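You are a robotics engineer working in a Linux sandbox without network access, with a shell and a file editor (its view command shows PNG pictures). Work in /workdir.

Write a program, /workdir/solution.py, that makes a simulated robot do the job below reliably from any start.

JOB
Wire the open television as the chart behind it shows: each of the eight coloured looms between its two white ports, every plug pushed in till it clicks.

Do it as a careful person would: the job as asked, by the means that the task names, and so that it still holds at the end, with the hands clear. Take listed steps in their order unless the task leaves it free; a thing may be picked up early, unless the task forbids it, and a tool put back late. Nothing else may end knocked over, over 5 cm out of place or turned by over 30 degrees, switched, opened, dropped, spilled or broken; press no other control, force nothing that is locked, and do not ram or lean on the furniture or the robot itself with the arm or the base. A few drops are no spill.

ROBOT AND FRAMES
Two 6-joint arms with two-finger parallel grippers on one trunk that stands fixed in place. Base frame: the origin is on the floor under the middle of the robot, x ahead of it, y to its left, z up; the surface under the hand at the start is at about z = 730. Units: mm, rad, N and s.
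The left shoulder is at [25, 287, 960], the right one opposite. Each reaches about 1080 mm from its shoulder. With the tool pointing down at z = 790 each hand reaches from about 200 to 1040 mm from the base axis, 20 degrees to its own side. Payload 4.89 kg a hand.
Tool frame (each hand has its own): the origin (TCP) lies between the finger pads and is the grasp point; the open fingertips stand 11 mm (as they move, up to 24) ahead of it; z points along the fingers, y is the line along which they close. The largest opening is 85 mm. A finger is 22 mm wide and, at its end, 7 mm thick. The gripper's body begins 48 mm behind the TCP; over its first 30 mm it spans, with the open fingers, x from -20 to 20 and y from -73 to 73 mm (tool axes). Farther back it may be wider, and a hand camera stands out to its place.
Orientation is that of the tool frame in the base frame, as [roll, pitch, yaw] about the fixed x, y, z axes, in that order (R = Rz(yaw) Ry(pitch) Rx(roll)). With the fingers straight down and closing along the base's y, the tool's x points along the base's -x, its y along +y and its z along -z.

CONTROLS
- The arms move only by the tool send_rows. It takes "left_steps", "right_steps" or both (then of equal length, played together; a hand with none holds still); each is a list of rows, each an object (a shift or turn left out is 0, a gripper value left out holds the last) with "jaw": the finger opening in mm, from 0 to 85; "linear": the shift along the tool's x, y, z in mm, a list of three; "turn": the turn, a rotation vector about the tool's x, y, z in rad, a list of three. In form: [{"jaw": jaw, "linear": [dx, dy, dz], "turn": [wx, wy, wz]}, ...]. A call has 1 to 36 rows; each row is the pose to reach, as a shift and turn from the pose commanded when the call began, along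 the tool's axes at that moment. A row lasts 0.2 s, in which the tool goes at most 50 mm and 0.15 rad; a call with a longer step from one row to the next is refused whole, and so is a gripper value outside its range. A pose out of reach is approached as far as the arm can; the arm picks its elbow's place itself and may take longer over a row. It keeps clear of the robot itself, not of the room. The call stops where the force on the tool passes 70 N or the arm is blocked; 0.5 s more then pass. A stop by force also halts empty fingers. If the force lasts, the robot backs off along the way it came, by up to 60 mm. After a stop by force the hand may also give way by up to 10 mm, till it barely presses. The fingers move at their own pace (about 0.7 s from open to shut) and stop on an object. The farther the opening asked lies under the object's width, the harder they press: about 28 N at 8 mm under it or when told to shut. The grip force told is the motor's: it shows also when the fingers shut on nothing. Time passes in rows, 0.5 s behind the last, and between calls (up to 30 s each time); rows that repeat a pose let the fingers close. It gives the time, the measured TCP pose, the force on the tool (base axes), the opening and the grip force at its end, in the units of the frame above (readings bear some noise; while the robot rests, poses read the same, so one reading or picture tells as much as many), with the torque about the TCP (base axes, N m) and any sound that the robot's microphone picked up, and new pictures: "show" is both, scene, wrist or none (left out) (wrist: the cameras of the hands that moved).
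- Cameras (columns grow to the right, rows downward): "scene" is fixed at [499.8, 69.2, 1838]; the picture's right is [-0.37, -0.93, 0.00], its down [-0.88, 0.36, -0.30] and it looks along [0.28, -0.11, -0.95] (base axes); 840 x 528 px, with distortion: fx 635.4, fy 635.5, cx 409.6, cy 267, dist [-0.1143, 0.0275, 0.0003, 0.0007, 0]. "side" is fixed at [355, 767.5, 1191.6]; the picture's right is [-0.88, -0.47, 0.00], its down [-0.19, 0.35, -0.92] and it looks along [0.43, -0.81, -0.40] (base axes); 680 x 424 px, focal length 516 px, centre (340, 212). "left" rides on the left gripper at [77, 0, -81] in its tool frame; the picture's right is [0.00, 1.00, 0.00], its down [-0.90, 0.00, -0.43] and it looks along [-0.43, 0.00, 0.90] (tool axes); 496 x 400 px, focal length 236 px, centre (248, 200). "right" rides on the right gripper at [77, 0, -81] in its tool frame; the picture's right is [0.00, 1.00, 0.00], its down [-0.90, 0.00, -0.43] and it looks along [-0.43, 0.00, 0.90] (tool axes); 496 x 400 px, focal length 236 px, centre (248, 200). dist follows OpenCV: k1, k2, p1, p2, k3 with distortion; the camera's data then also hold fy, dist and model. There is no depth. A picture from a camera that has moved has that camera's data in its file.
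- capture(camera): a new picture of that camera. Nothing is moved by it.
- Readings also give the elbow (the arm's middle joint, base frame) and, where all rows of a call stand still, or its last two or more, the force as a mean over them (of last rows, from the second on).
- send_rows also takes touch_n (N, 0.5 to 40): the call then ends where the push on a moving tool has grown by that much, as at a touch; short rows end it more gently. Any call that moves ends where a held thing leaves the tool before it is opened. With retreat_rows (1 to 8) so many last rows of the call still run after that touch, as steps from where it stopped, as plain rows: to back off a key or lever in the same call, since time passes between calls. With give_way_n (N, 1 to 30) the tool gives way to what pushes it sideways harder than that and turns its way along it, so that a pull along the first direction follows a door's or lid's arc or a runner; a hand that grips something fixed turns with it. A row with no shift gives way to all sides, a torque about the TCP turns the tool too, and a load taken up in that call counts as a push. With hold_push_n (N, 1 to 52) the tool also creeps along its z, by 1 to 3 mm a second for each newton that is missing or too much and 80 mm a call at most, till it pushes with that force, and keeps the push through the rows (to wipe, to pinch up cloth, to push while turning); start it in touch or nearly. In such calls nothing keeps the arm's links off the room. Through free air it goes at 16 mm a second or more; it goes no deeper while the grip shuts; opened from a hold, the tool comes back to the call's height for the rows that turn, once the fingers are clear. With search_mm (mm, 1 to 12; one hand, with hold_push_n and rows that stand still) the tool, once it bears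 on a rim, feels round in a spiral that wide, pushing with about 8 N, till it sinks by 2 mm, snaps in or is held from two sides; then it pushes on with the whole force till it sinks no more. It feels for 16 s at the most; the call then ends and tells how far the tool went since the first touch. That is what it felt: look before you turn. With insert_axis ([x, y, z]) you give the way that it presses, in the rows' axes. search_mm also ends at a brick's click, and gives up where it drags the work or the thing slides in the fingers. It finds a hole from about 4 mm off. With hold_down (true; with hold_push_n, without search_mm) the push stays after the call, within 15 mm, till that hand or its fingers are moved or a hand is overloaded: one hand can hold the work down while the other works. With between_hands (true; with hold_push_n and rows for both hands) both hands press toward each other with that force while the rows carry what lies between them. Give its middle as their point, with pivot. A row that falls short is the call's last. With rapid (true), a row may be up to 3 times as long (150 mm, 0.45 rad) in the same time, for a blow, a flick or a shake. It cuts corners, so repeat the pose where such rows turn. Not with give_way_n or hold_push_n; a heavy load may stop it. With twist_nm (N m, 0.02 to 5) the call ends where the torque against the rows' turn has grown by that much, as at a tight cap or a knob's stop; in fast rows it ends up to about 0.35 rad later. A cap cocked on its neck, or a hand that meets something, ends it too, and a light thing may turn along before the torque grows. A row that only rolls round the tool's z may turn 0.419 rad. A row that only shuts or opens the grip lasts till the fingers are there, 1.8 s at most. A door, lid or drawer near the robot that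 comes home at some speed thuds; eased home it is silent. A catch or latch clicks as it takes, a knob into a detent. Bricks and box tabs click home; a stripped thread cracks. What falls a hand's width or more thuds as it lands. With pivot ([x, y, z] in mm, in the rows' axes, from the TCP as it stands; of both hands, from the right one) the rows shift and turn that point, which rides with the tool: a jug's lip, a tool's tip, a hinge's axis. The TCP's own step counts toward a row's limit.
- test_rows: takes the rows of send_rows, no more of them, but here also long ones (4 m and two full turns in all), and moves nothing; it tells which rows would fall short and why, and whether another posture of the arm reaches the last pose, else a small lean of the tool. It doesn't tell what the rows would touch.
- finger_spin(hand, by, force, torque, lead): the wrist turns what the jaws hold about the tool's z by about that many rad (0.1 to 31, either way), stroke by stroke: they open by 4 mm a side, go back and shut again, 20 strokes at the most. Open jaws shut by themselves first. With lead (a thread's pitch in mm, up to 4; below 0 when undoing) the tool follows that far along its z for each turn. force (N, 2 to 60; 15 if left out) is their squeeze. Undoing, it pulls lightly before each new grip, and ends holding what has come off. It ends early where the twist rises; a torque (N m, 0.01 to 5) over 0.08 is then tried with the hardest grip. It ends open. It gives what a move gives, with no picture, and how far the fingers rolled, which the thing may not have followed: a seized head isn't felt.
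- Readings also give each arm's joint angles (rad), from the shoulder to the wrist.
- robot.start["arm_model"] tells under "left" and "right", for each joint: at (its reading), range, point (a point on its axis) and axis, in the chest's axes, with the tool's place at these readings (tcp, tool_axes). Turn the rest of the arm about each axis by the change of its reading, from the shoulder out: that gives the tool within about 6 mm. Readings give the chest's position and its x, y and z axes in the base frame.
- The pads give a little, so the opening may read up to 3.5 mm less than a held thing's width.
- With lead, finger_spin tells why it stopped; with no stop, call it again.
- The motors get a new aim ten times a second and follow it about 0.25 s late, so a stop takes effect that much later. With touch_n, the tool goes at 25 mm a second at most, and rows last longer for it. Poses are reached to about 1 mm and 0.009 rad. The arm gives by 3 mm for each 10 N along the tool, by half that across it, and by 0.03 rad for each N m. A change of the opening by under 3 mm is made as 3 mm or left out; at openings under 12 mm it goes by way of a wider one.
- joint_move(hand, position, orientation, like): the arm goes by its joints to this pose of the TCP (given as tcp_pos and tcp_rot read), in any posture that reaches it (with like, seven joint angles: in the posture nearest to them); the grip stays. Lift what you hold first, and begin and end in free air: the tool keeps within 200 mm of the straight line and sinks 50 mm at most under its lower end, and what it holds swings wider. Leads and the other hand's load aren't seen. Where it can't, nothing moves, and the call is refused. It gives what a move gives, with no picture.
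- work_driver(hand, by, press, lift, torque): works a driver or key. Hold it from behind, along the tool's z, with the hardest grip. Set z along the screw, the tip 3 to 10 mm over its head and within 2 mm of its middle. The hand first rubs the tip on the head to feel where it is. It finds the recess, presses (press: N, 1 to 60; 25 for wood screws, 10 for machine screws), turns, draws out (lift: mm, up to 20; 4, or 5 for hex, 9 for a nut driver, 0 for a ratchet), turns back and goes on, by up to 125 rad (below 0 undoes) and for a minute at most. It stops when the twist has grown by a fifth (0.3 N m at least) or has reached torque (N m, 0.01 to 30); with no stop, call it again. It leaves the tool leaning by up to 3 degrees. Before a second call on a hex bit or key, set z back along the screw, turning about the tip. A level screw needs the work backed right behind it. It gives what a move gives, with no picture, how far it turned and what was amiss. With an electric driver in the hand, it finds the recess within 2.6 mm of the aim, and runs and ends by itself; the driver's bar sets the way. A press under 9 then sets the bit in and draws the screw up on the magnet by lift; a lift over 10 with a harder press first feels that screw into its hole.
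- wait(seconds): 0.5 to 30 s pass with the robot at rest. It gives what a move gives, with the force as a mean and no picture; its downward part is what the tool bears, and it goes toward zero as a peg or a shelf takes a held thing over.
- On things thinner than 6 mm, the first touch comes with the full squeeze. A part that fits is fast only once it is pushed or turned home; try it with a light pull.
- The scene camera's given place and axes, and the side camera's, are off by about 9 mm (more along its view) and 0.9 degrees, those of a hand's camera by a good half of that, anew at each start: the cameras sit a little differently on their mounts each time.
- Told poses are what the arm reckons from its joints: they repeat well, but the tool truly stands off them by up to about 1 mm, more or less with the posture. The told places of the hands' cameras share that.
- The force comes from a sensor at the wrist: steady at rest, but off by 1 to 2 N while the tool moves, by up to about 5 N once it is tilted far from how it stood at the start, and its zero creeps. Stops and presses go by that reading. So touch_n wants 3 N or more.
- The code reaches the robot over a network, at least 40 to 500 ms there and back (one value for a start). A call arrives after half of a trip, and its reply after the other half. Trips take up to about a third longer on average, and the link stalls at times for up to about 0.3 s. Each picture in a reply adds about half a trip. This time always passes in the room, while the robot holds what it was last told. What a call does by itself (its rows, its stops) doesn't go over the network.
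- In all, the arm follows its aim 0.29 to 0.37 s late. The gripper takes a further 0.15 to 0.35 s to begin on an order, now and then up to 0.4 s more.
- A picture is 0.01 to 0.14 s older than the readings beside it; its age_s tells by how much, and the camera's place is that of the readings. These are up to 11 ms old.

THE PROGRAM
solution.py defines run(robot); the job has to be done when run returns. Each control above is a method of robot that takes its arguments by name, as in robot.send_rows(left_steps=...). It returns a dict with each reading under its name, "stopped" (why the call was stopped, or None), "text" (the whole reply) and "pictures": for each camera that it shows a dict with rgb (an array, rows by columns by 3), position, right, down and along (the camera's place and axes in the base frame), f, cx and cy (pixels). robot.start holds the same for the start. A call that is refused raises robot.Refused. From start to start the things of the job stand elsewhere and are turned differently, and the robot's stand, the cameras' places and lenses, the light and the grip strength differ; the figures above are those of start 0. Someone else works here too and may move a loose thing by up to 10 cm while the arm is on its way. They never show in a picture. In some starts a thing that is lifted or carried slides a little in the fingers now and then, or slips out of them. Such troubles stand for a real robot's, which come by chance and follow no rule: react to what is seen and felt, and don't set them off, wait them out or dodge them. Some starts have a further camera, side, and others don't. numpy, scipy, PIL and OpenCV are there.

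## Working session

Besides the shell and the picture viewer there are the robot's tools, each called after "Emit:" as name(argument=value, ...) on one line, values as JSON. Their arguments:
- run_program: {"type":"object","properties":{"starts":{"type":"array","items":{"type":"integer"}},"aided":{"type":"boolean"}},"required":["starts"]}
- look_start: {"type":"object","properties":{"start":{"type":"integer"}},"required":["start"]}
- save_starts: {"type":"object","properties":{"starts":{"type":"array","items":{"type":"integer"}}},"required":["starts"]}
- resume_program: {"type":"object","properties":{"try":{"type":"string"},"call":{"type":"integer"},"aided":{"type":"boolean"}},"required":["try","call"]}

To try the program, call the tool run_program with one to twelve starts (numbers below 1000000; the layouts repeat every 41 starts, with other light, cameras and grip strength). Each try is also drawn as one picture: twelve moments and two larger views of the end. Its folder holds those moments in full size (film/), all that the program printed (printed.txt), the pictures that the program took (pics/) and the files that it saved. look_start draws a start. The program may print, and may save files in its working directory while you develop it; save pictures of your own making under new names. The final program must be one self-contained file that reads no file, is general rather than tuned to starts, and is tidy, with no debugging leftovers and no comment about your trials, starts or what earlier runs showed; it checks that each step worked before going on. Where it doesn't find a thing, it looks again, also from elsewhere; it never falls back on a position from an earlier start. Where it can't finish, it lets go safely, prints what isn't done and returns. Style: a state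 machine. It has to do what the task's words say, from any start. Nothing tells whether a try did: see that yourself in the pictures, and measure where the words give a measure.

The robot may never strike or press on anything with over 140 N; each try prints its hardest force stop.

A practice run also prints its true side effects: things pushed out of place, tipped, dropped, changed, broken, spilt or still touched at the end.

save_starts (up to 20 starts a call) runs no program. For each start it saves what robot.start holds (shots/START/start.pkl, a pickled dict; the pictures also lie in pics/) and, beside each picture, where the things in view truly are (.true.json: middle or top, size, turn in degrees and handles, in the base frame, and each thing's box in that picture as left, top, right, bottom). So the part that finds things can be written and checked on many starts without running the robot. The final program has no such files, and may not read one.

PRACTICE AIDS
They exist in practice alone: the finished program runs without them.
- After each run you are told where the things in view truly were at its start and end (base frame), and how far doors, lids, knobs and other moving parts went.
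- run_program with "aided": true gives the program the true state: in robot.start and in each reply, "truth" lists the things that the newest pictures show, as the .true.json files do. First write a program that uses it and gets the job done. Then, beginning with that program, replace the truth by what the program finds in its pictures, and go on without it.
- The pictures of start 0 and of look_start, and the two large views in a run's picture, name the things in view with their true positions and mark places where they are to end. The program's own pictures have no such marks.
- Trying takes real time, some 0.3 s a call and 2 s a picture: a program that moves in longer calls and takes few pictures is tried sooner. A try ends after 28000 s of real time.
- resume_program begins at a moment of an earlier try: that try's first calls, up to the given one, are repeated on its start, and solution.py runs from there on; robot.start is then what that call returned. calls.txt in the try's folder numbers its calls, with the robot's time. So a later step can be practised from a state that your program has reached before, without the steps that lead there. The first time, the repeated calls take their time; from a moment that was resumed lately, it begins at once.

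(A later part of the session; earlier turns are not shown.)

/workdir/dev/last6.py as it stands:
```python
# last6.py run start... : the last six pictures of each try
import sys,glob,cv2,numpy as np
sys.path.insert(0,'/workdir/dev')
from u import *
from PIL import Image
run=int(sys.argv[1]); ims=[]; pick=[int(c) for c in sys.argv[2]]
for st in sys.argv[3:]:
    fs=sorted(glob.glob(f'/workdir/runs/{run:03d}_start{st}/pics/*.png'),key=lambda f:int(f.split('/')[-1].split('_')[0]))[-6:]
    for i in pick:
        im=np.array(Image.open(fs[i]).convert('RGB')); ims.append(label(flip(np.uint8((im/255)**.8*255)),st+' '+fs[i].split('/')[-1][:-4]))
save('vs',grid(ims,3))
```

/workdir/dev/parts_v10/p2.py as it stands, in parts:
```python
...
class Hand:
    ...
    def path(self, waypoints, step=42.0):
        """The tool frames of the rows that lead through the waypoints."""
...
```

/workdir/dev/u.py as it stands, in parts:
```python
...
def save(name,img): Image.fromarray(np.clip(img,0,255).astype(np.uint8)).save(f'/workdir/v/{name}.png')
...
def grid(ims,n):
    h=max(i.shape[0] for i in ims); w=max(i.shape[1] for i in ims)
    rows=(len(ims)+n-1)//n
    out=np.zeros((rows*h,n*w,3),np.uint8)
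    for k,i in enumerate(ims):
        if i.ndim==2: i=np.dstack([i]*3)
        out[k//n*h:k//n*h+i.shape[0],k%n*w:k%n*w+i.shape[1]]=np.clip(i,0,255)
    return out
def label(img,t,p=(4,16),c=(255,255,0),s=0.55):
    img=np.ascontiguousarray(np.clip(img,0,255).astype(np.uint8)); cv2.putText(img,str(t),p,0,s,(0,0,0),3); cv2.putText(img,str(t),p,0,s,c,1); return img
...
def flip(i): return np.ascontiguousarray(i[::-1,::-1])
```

Emit:
resume_program(try="034_start40", call=451)

```text
start 40: the program ran to its end; ended at 1227 s after 58 calls; force stops 0; side effects: none; picture: runs/036_start40/film.png
truly, at the start (base frame, mm): red loom middle [897.0, 188.0, 734.0]; red plug middle [810.0, 153.0, 735.0], turned 112.0 degrees; red plug middle [985.0, 223.0, 735.0], turned -69.0 degrees; orange loom middle [856.0, -365.0, 732.0]; orange plug middle [762.0, -359.0, 735.0], turned 86.0 degrees; orange plug middle [950.0, -371.0, 735.0], turned -94.0 degrees; pink loom middle [918.0, 210.0, 732.0]; pink plug middle [836.0, 255.0, 735.0], turned 62.0 degrees; pink plug middle [1001.0, 166.0, 735.0], turned -117.0 degrees; brown loom middle [914.0, 332.0, 732.0]; brown plug middle [836.0, 365.0, 735.0], turned 68.0 degrees; brown plug middle [992.0, 300.0, 735.0], turned -112.0 degrees; blue loom middle [739.0, -391.0, 732.0]; blue plug middle [648.0, -370.0, 735.0], turned 77.0 degrees; blue plug middle [831.0, -412.0, 735.0], turned -103.0 degrees; green loom middle [808.0, 228.0, 733.0]
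truly, at the end (base frame, mm): red loom middle [906.0, -104.0, 766.0]; red plug middle [891.0, -36.0, 773.0], turned 0.0 degrees; red plug middle [891.0, -184.0, 773.0], turned 180.0 degrees; orange loom middle [873.0, -114.0, 776.0]; orange plug middle [852.0, -43.0, 774.0], turned -167.0 degrees; orange plug middle [848.0, -176.0, 767.0], turned 150.0 degrees; pink loom middle [774.0, -81.0, 767.0]; pink plug middle [693.0, -75.0, 773.0], turned 90.0 degrees; pink plug middle [809.0, -36.0, 773.0], turned 0.0 degrees; brown loom middle [745.0, 73.0, 767.0]; brown plug middle [787.0, 35.0, 773.0], turned -90.0 degrees; brown plug middle [693.0, 72.0, 773.0], turned 90.0 degrees; blue loom middle [767.0, -135.0, 767.0]; blue plug middle [693.0, -152.0, 773.0], turned 90.0 degrees; blue plug middle [815.0, -184.0, 774.0], turned 180.0 degrees; green loom middle [738.0, -120.0, 766.0]
POWER jaw 17.2
  back 0.1 F [1.  1.5 0.2] 
  back 0.1 F [0.1 3.7 0.9] 
  back 0.3 F [-3.1  7.   1.8] 
  back 0.3 F [-2.8  6.9  1.9] 
  back 0.4 F [-3.7  9.2  2. ] 
  back 0.8 F [-3.6 10.5  2. ] 
  back 1.1 F [-4.7 12.5  1.5] 
  back 1.7 F [-4.4 12.8  1. ] 
  back 8.8 F [ 0.6 -0.5 -0.2] pop
MAIN jaw 17.2
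  back 0.0 F [-0.3 -3.4  0.6] 
  back 0.0 F [-1.6 -5.9  0.9] 
  back 0.1 F [-1.8 -8.2  1.2] 
  back 0.2 F [  0.  -10.1   1.2] 
  back 0.2 F [ -0.5 -12.3   1.3] 
  back 1.9 F [-0.5 -9.9  1. ] 
  back 2.2 F [-0.4 -9.3  1.4] 
  back 2.3 F [ -0.8 -12.    1.2] 
  back 8.8 F [-0.1 -1.   0.4] pop
```

```bash
cd /workdir; cp dev/final_v10.py solution.py; md5sum solution.py
```

```text
080041c0b3680e44197faa188e3a17e9  solution.py
```

```bash
cd /workdir/dev; python last6.py 34 1 844992 680457 869553 25595 769269 387331; cp ../v/vs.png ../v/vsA.png; python last6.py 34 1 846669 24984 972761 621163; cp ../v/vs.png ../v/vsB.png
```

```text
(no output)
```

View /workdir/v/vsA.png

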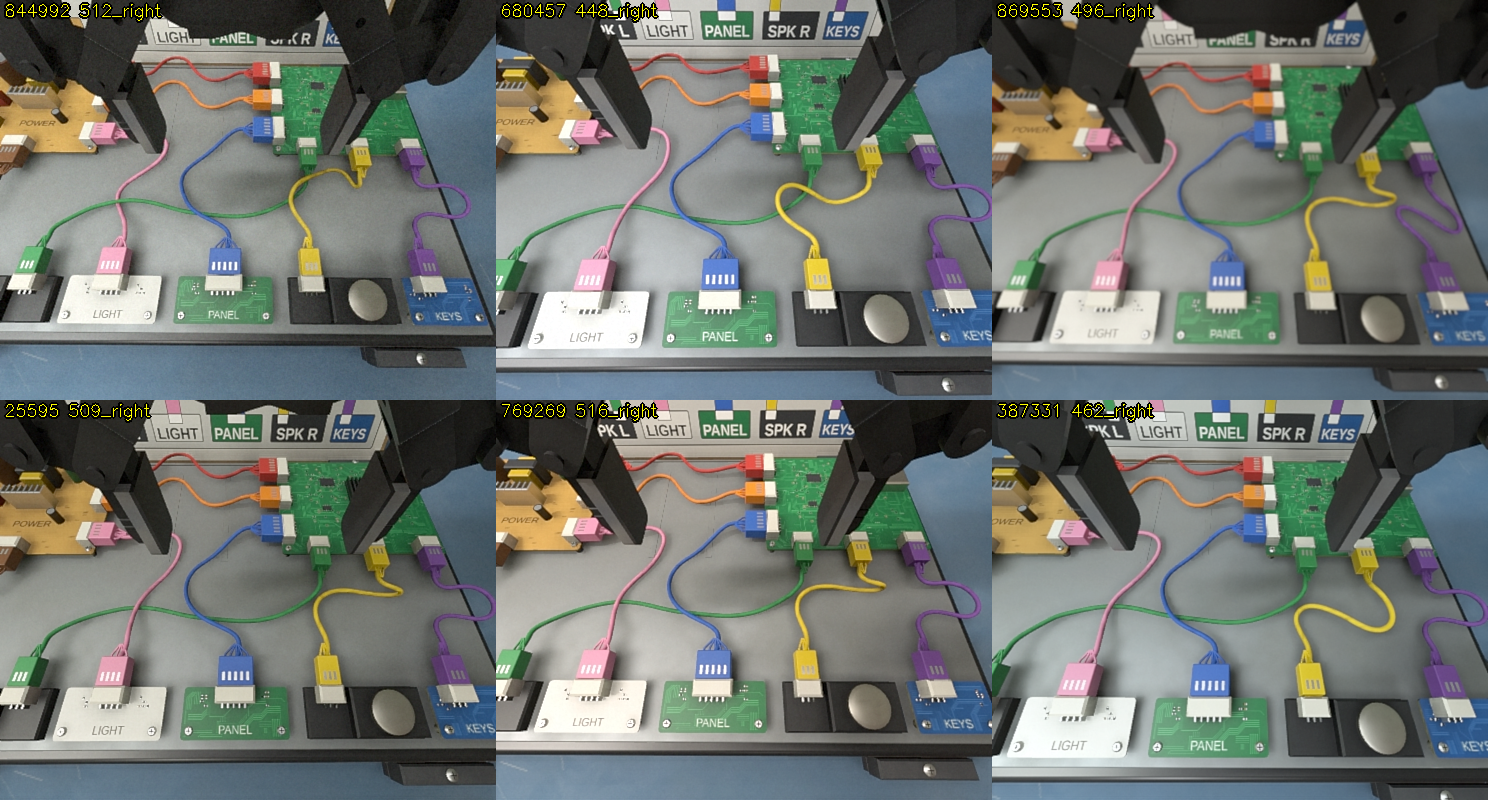

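View /workdir/v/vsB.png

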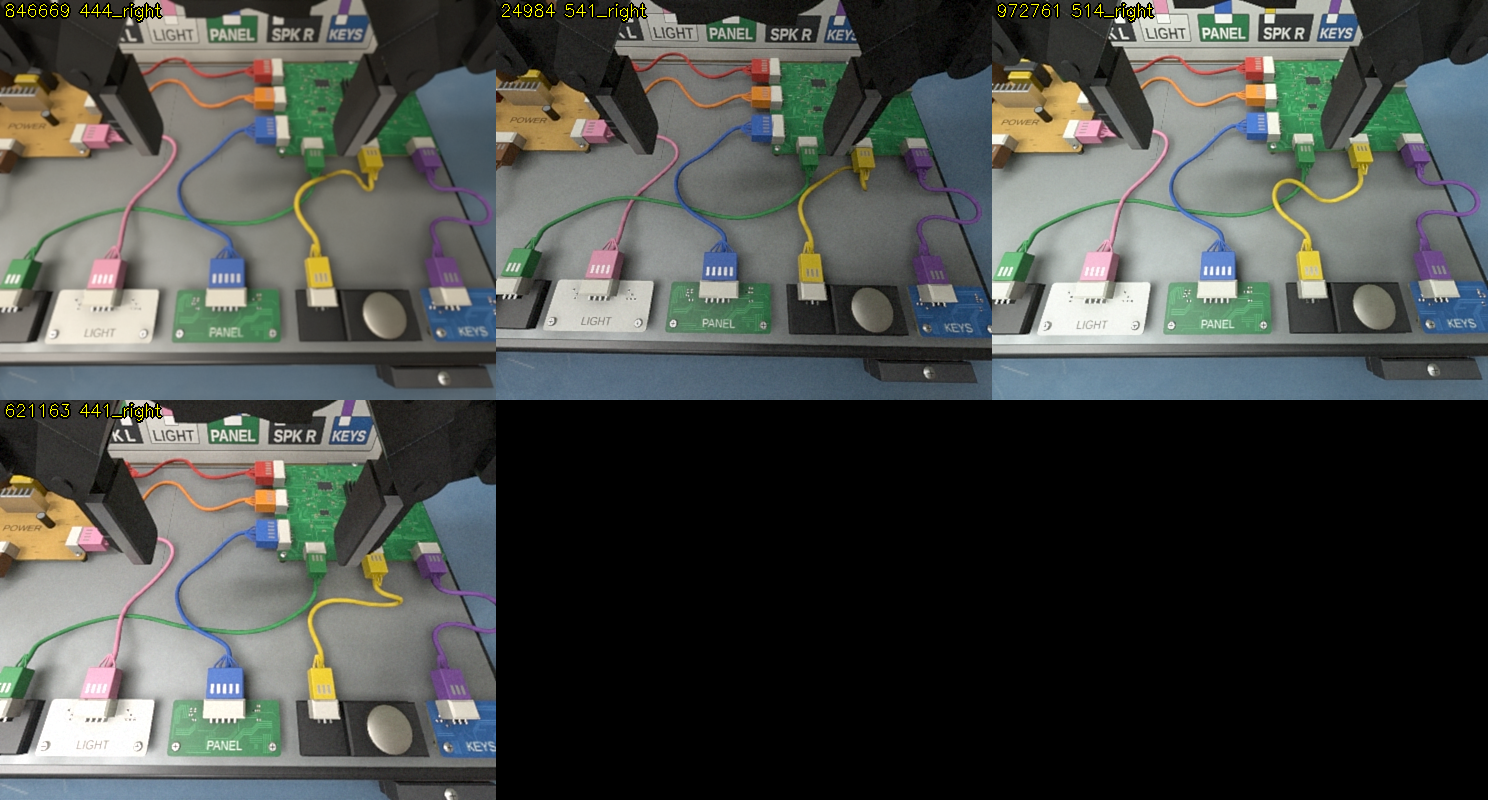

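```bash
cd /workdir/dev; cat > t22.py <<'E'
import glob,os,json
from u import *
def pics(st): return sorted([f for f in glob.glob(f'/workdir/runs/034_start{st}/pics/*.png') if not os.path.basename(f).startswith('000')],key=lambda f:int(os.path.basename(f).split('_')[0]))
def im(st,i):
    f=pics(st)[i]; return label(flip(np.uint8((np.array(Image.open(f).convert('RGB'))/255)**.8*255)),f'{st} {os.path.basename(f)[:-4]}')
# counted back from the end of the sequences
a=len('....P..P..gaP..gaPRR..gaPVVVVVV'); b=len('..P..P....P..gaP..gaPRR..gaPVVVVVV')
save('vs',grid([im(680457,-1),im(387331,-1),im(40,0),im(40,-a),im(40,-a+1),im(614853,-b+4)],3))
E
python t22.py
```

```text
(no output)
```

View /workdir/v/vs.png

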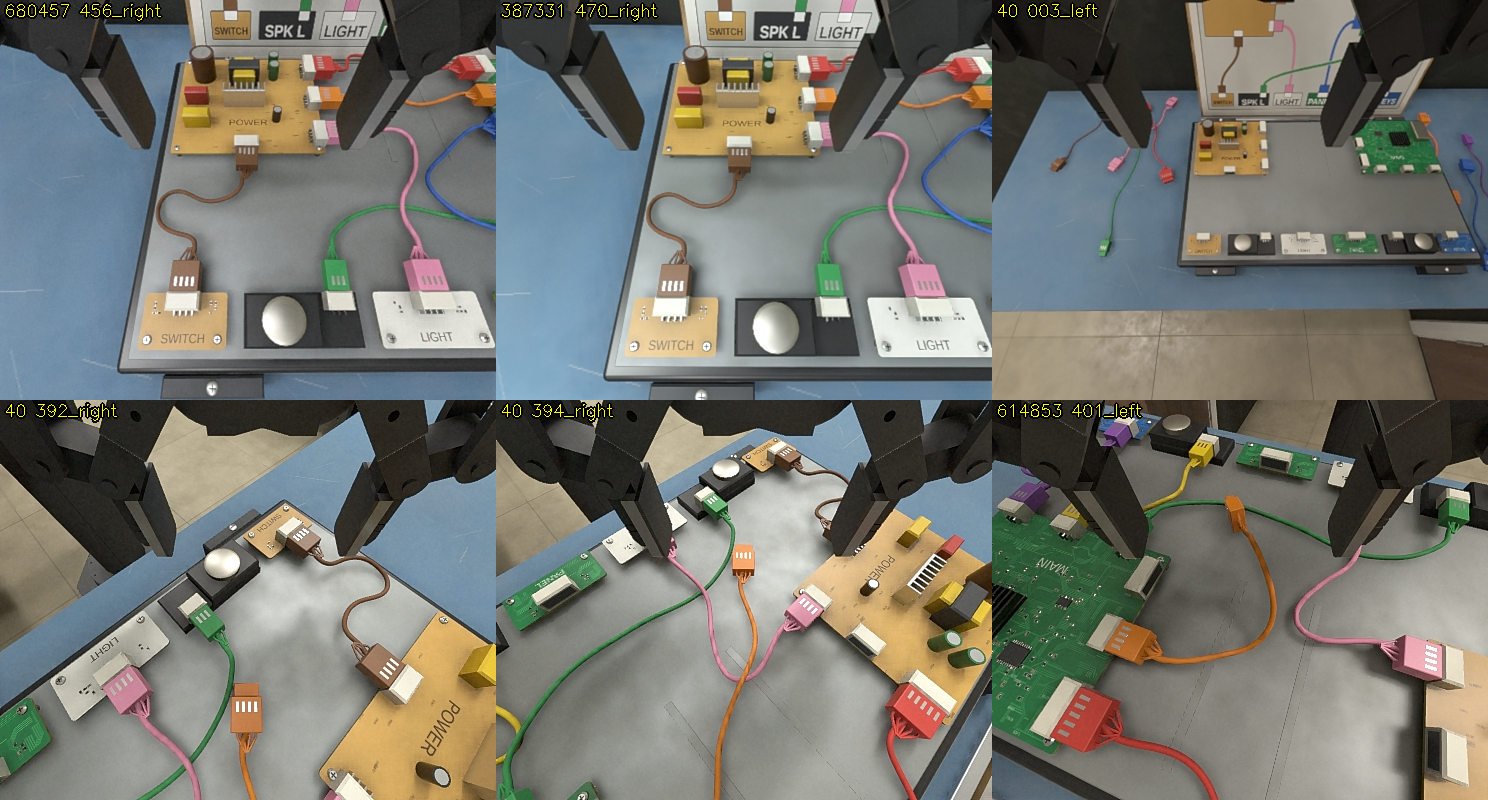

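View /workdir/runs/034_start40/film.png

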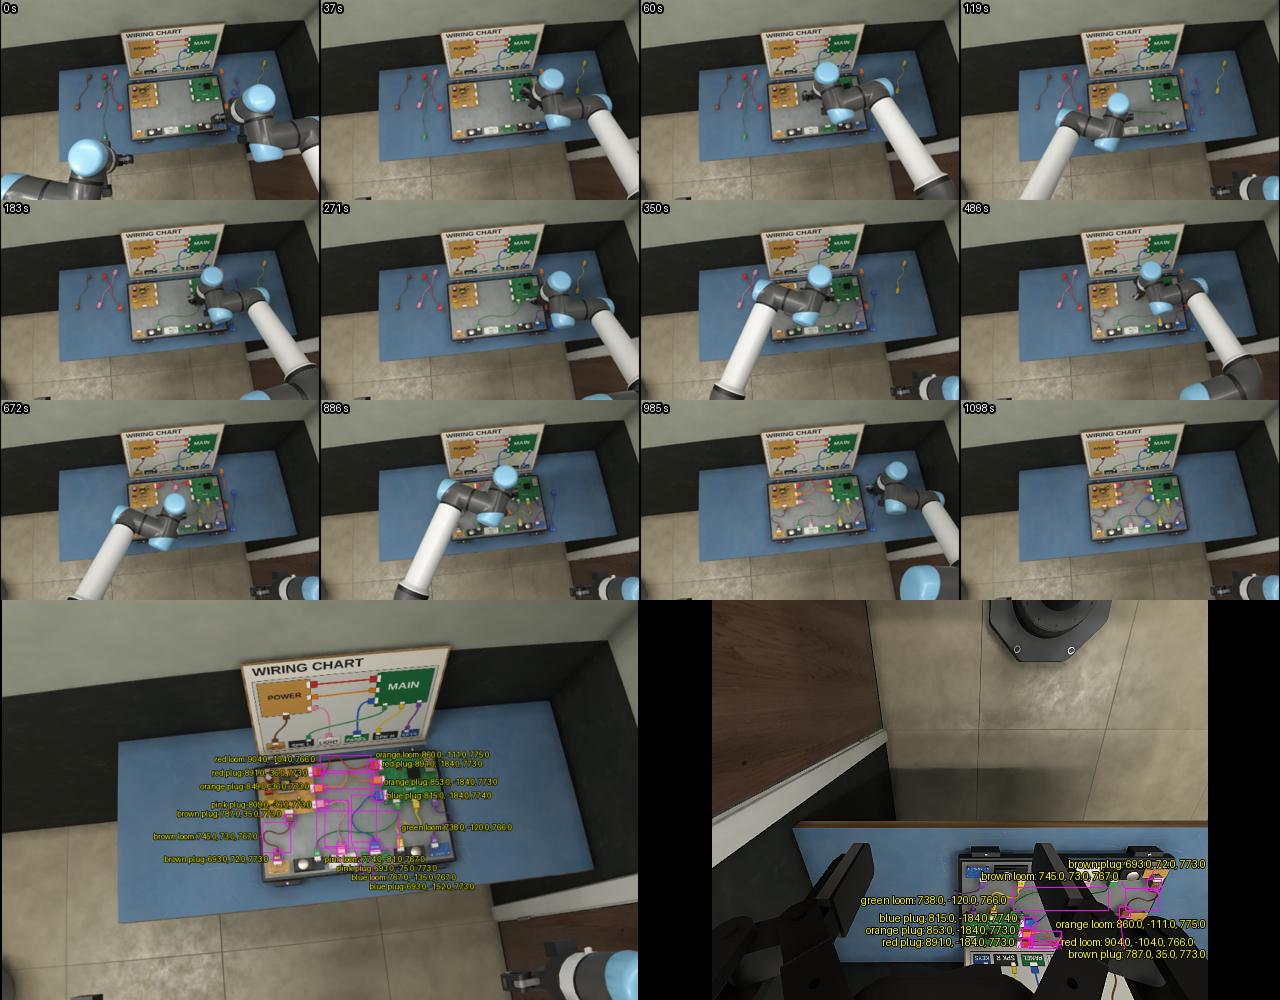

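```bash
cd /workdir; md5sum solution.py runs/034_start40/solution.py; grep -cE 'pickle|truth|open\(["'"'"']|/workdir' solution.py; tail -5 solution.py
```

```text
080041c0b3680e44197faa188e3a17e9  solution.py
080041c0b3680e44197faa188e3a17e9  runs/034_start40/solution.py
0

def run(robot):
    wiring, state = Wiring(robot), State.FIND_SET
    while state:
        state = wiring.step(state)
```

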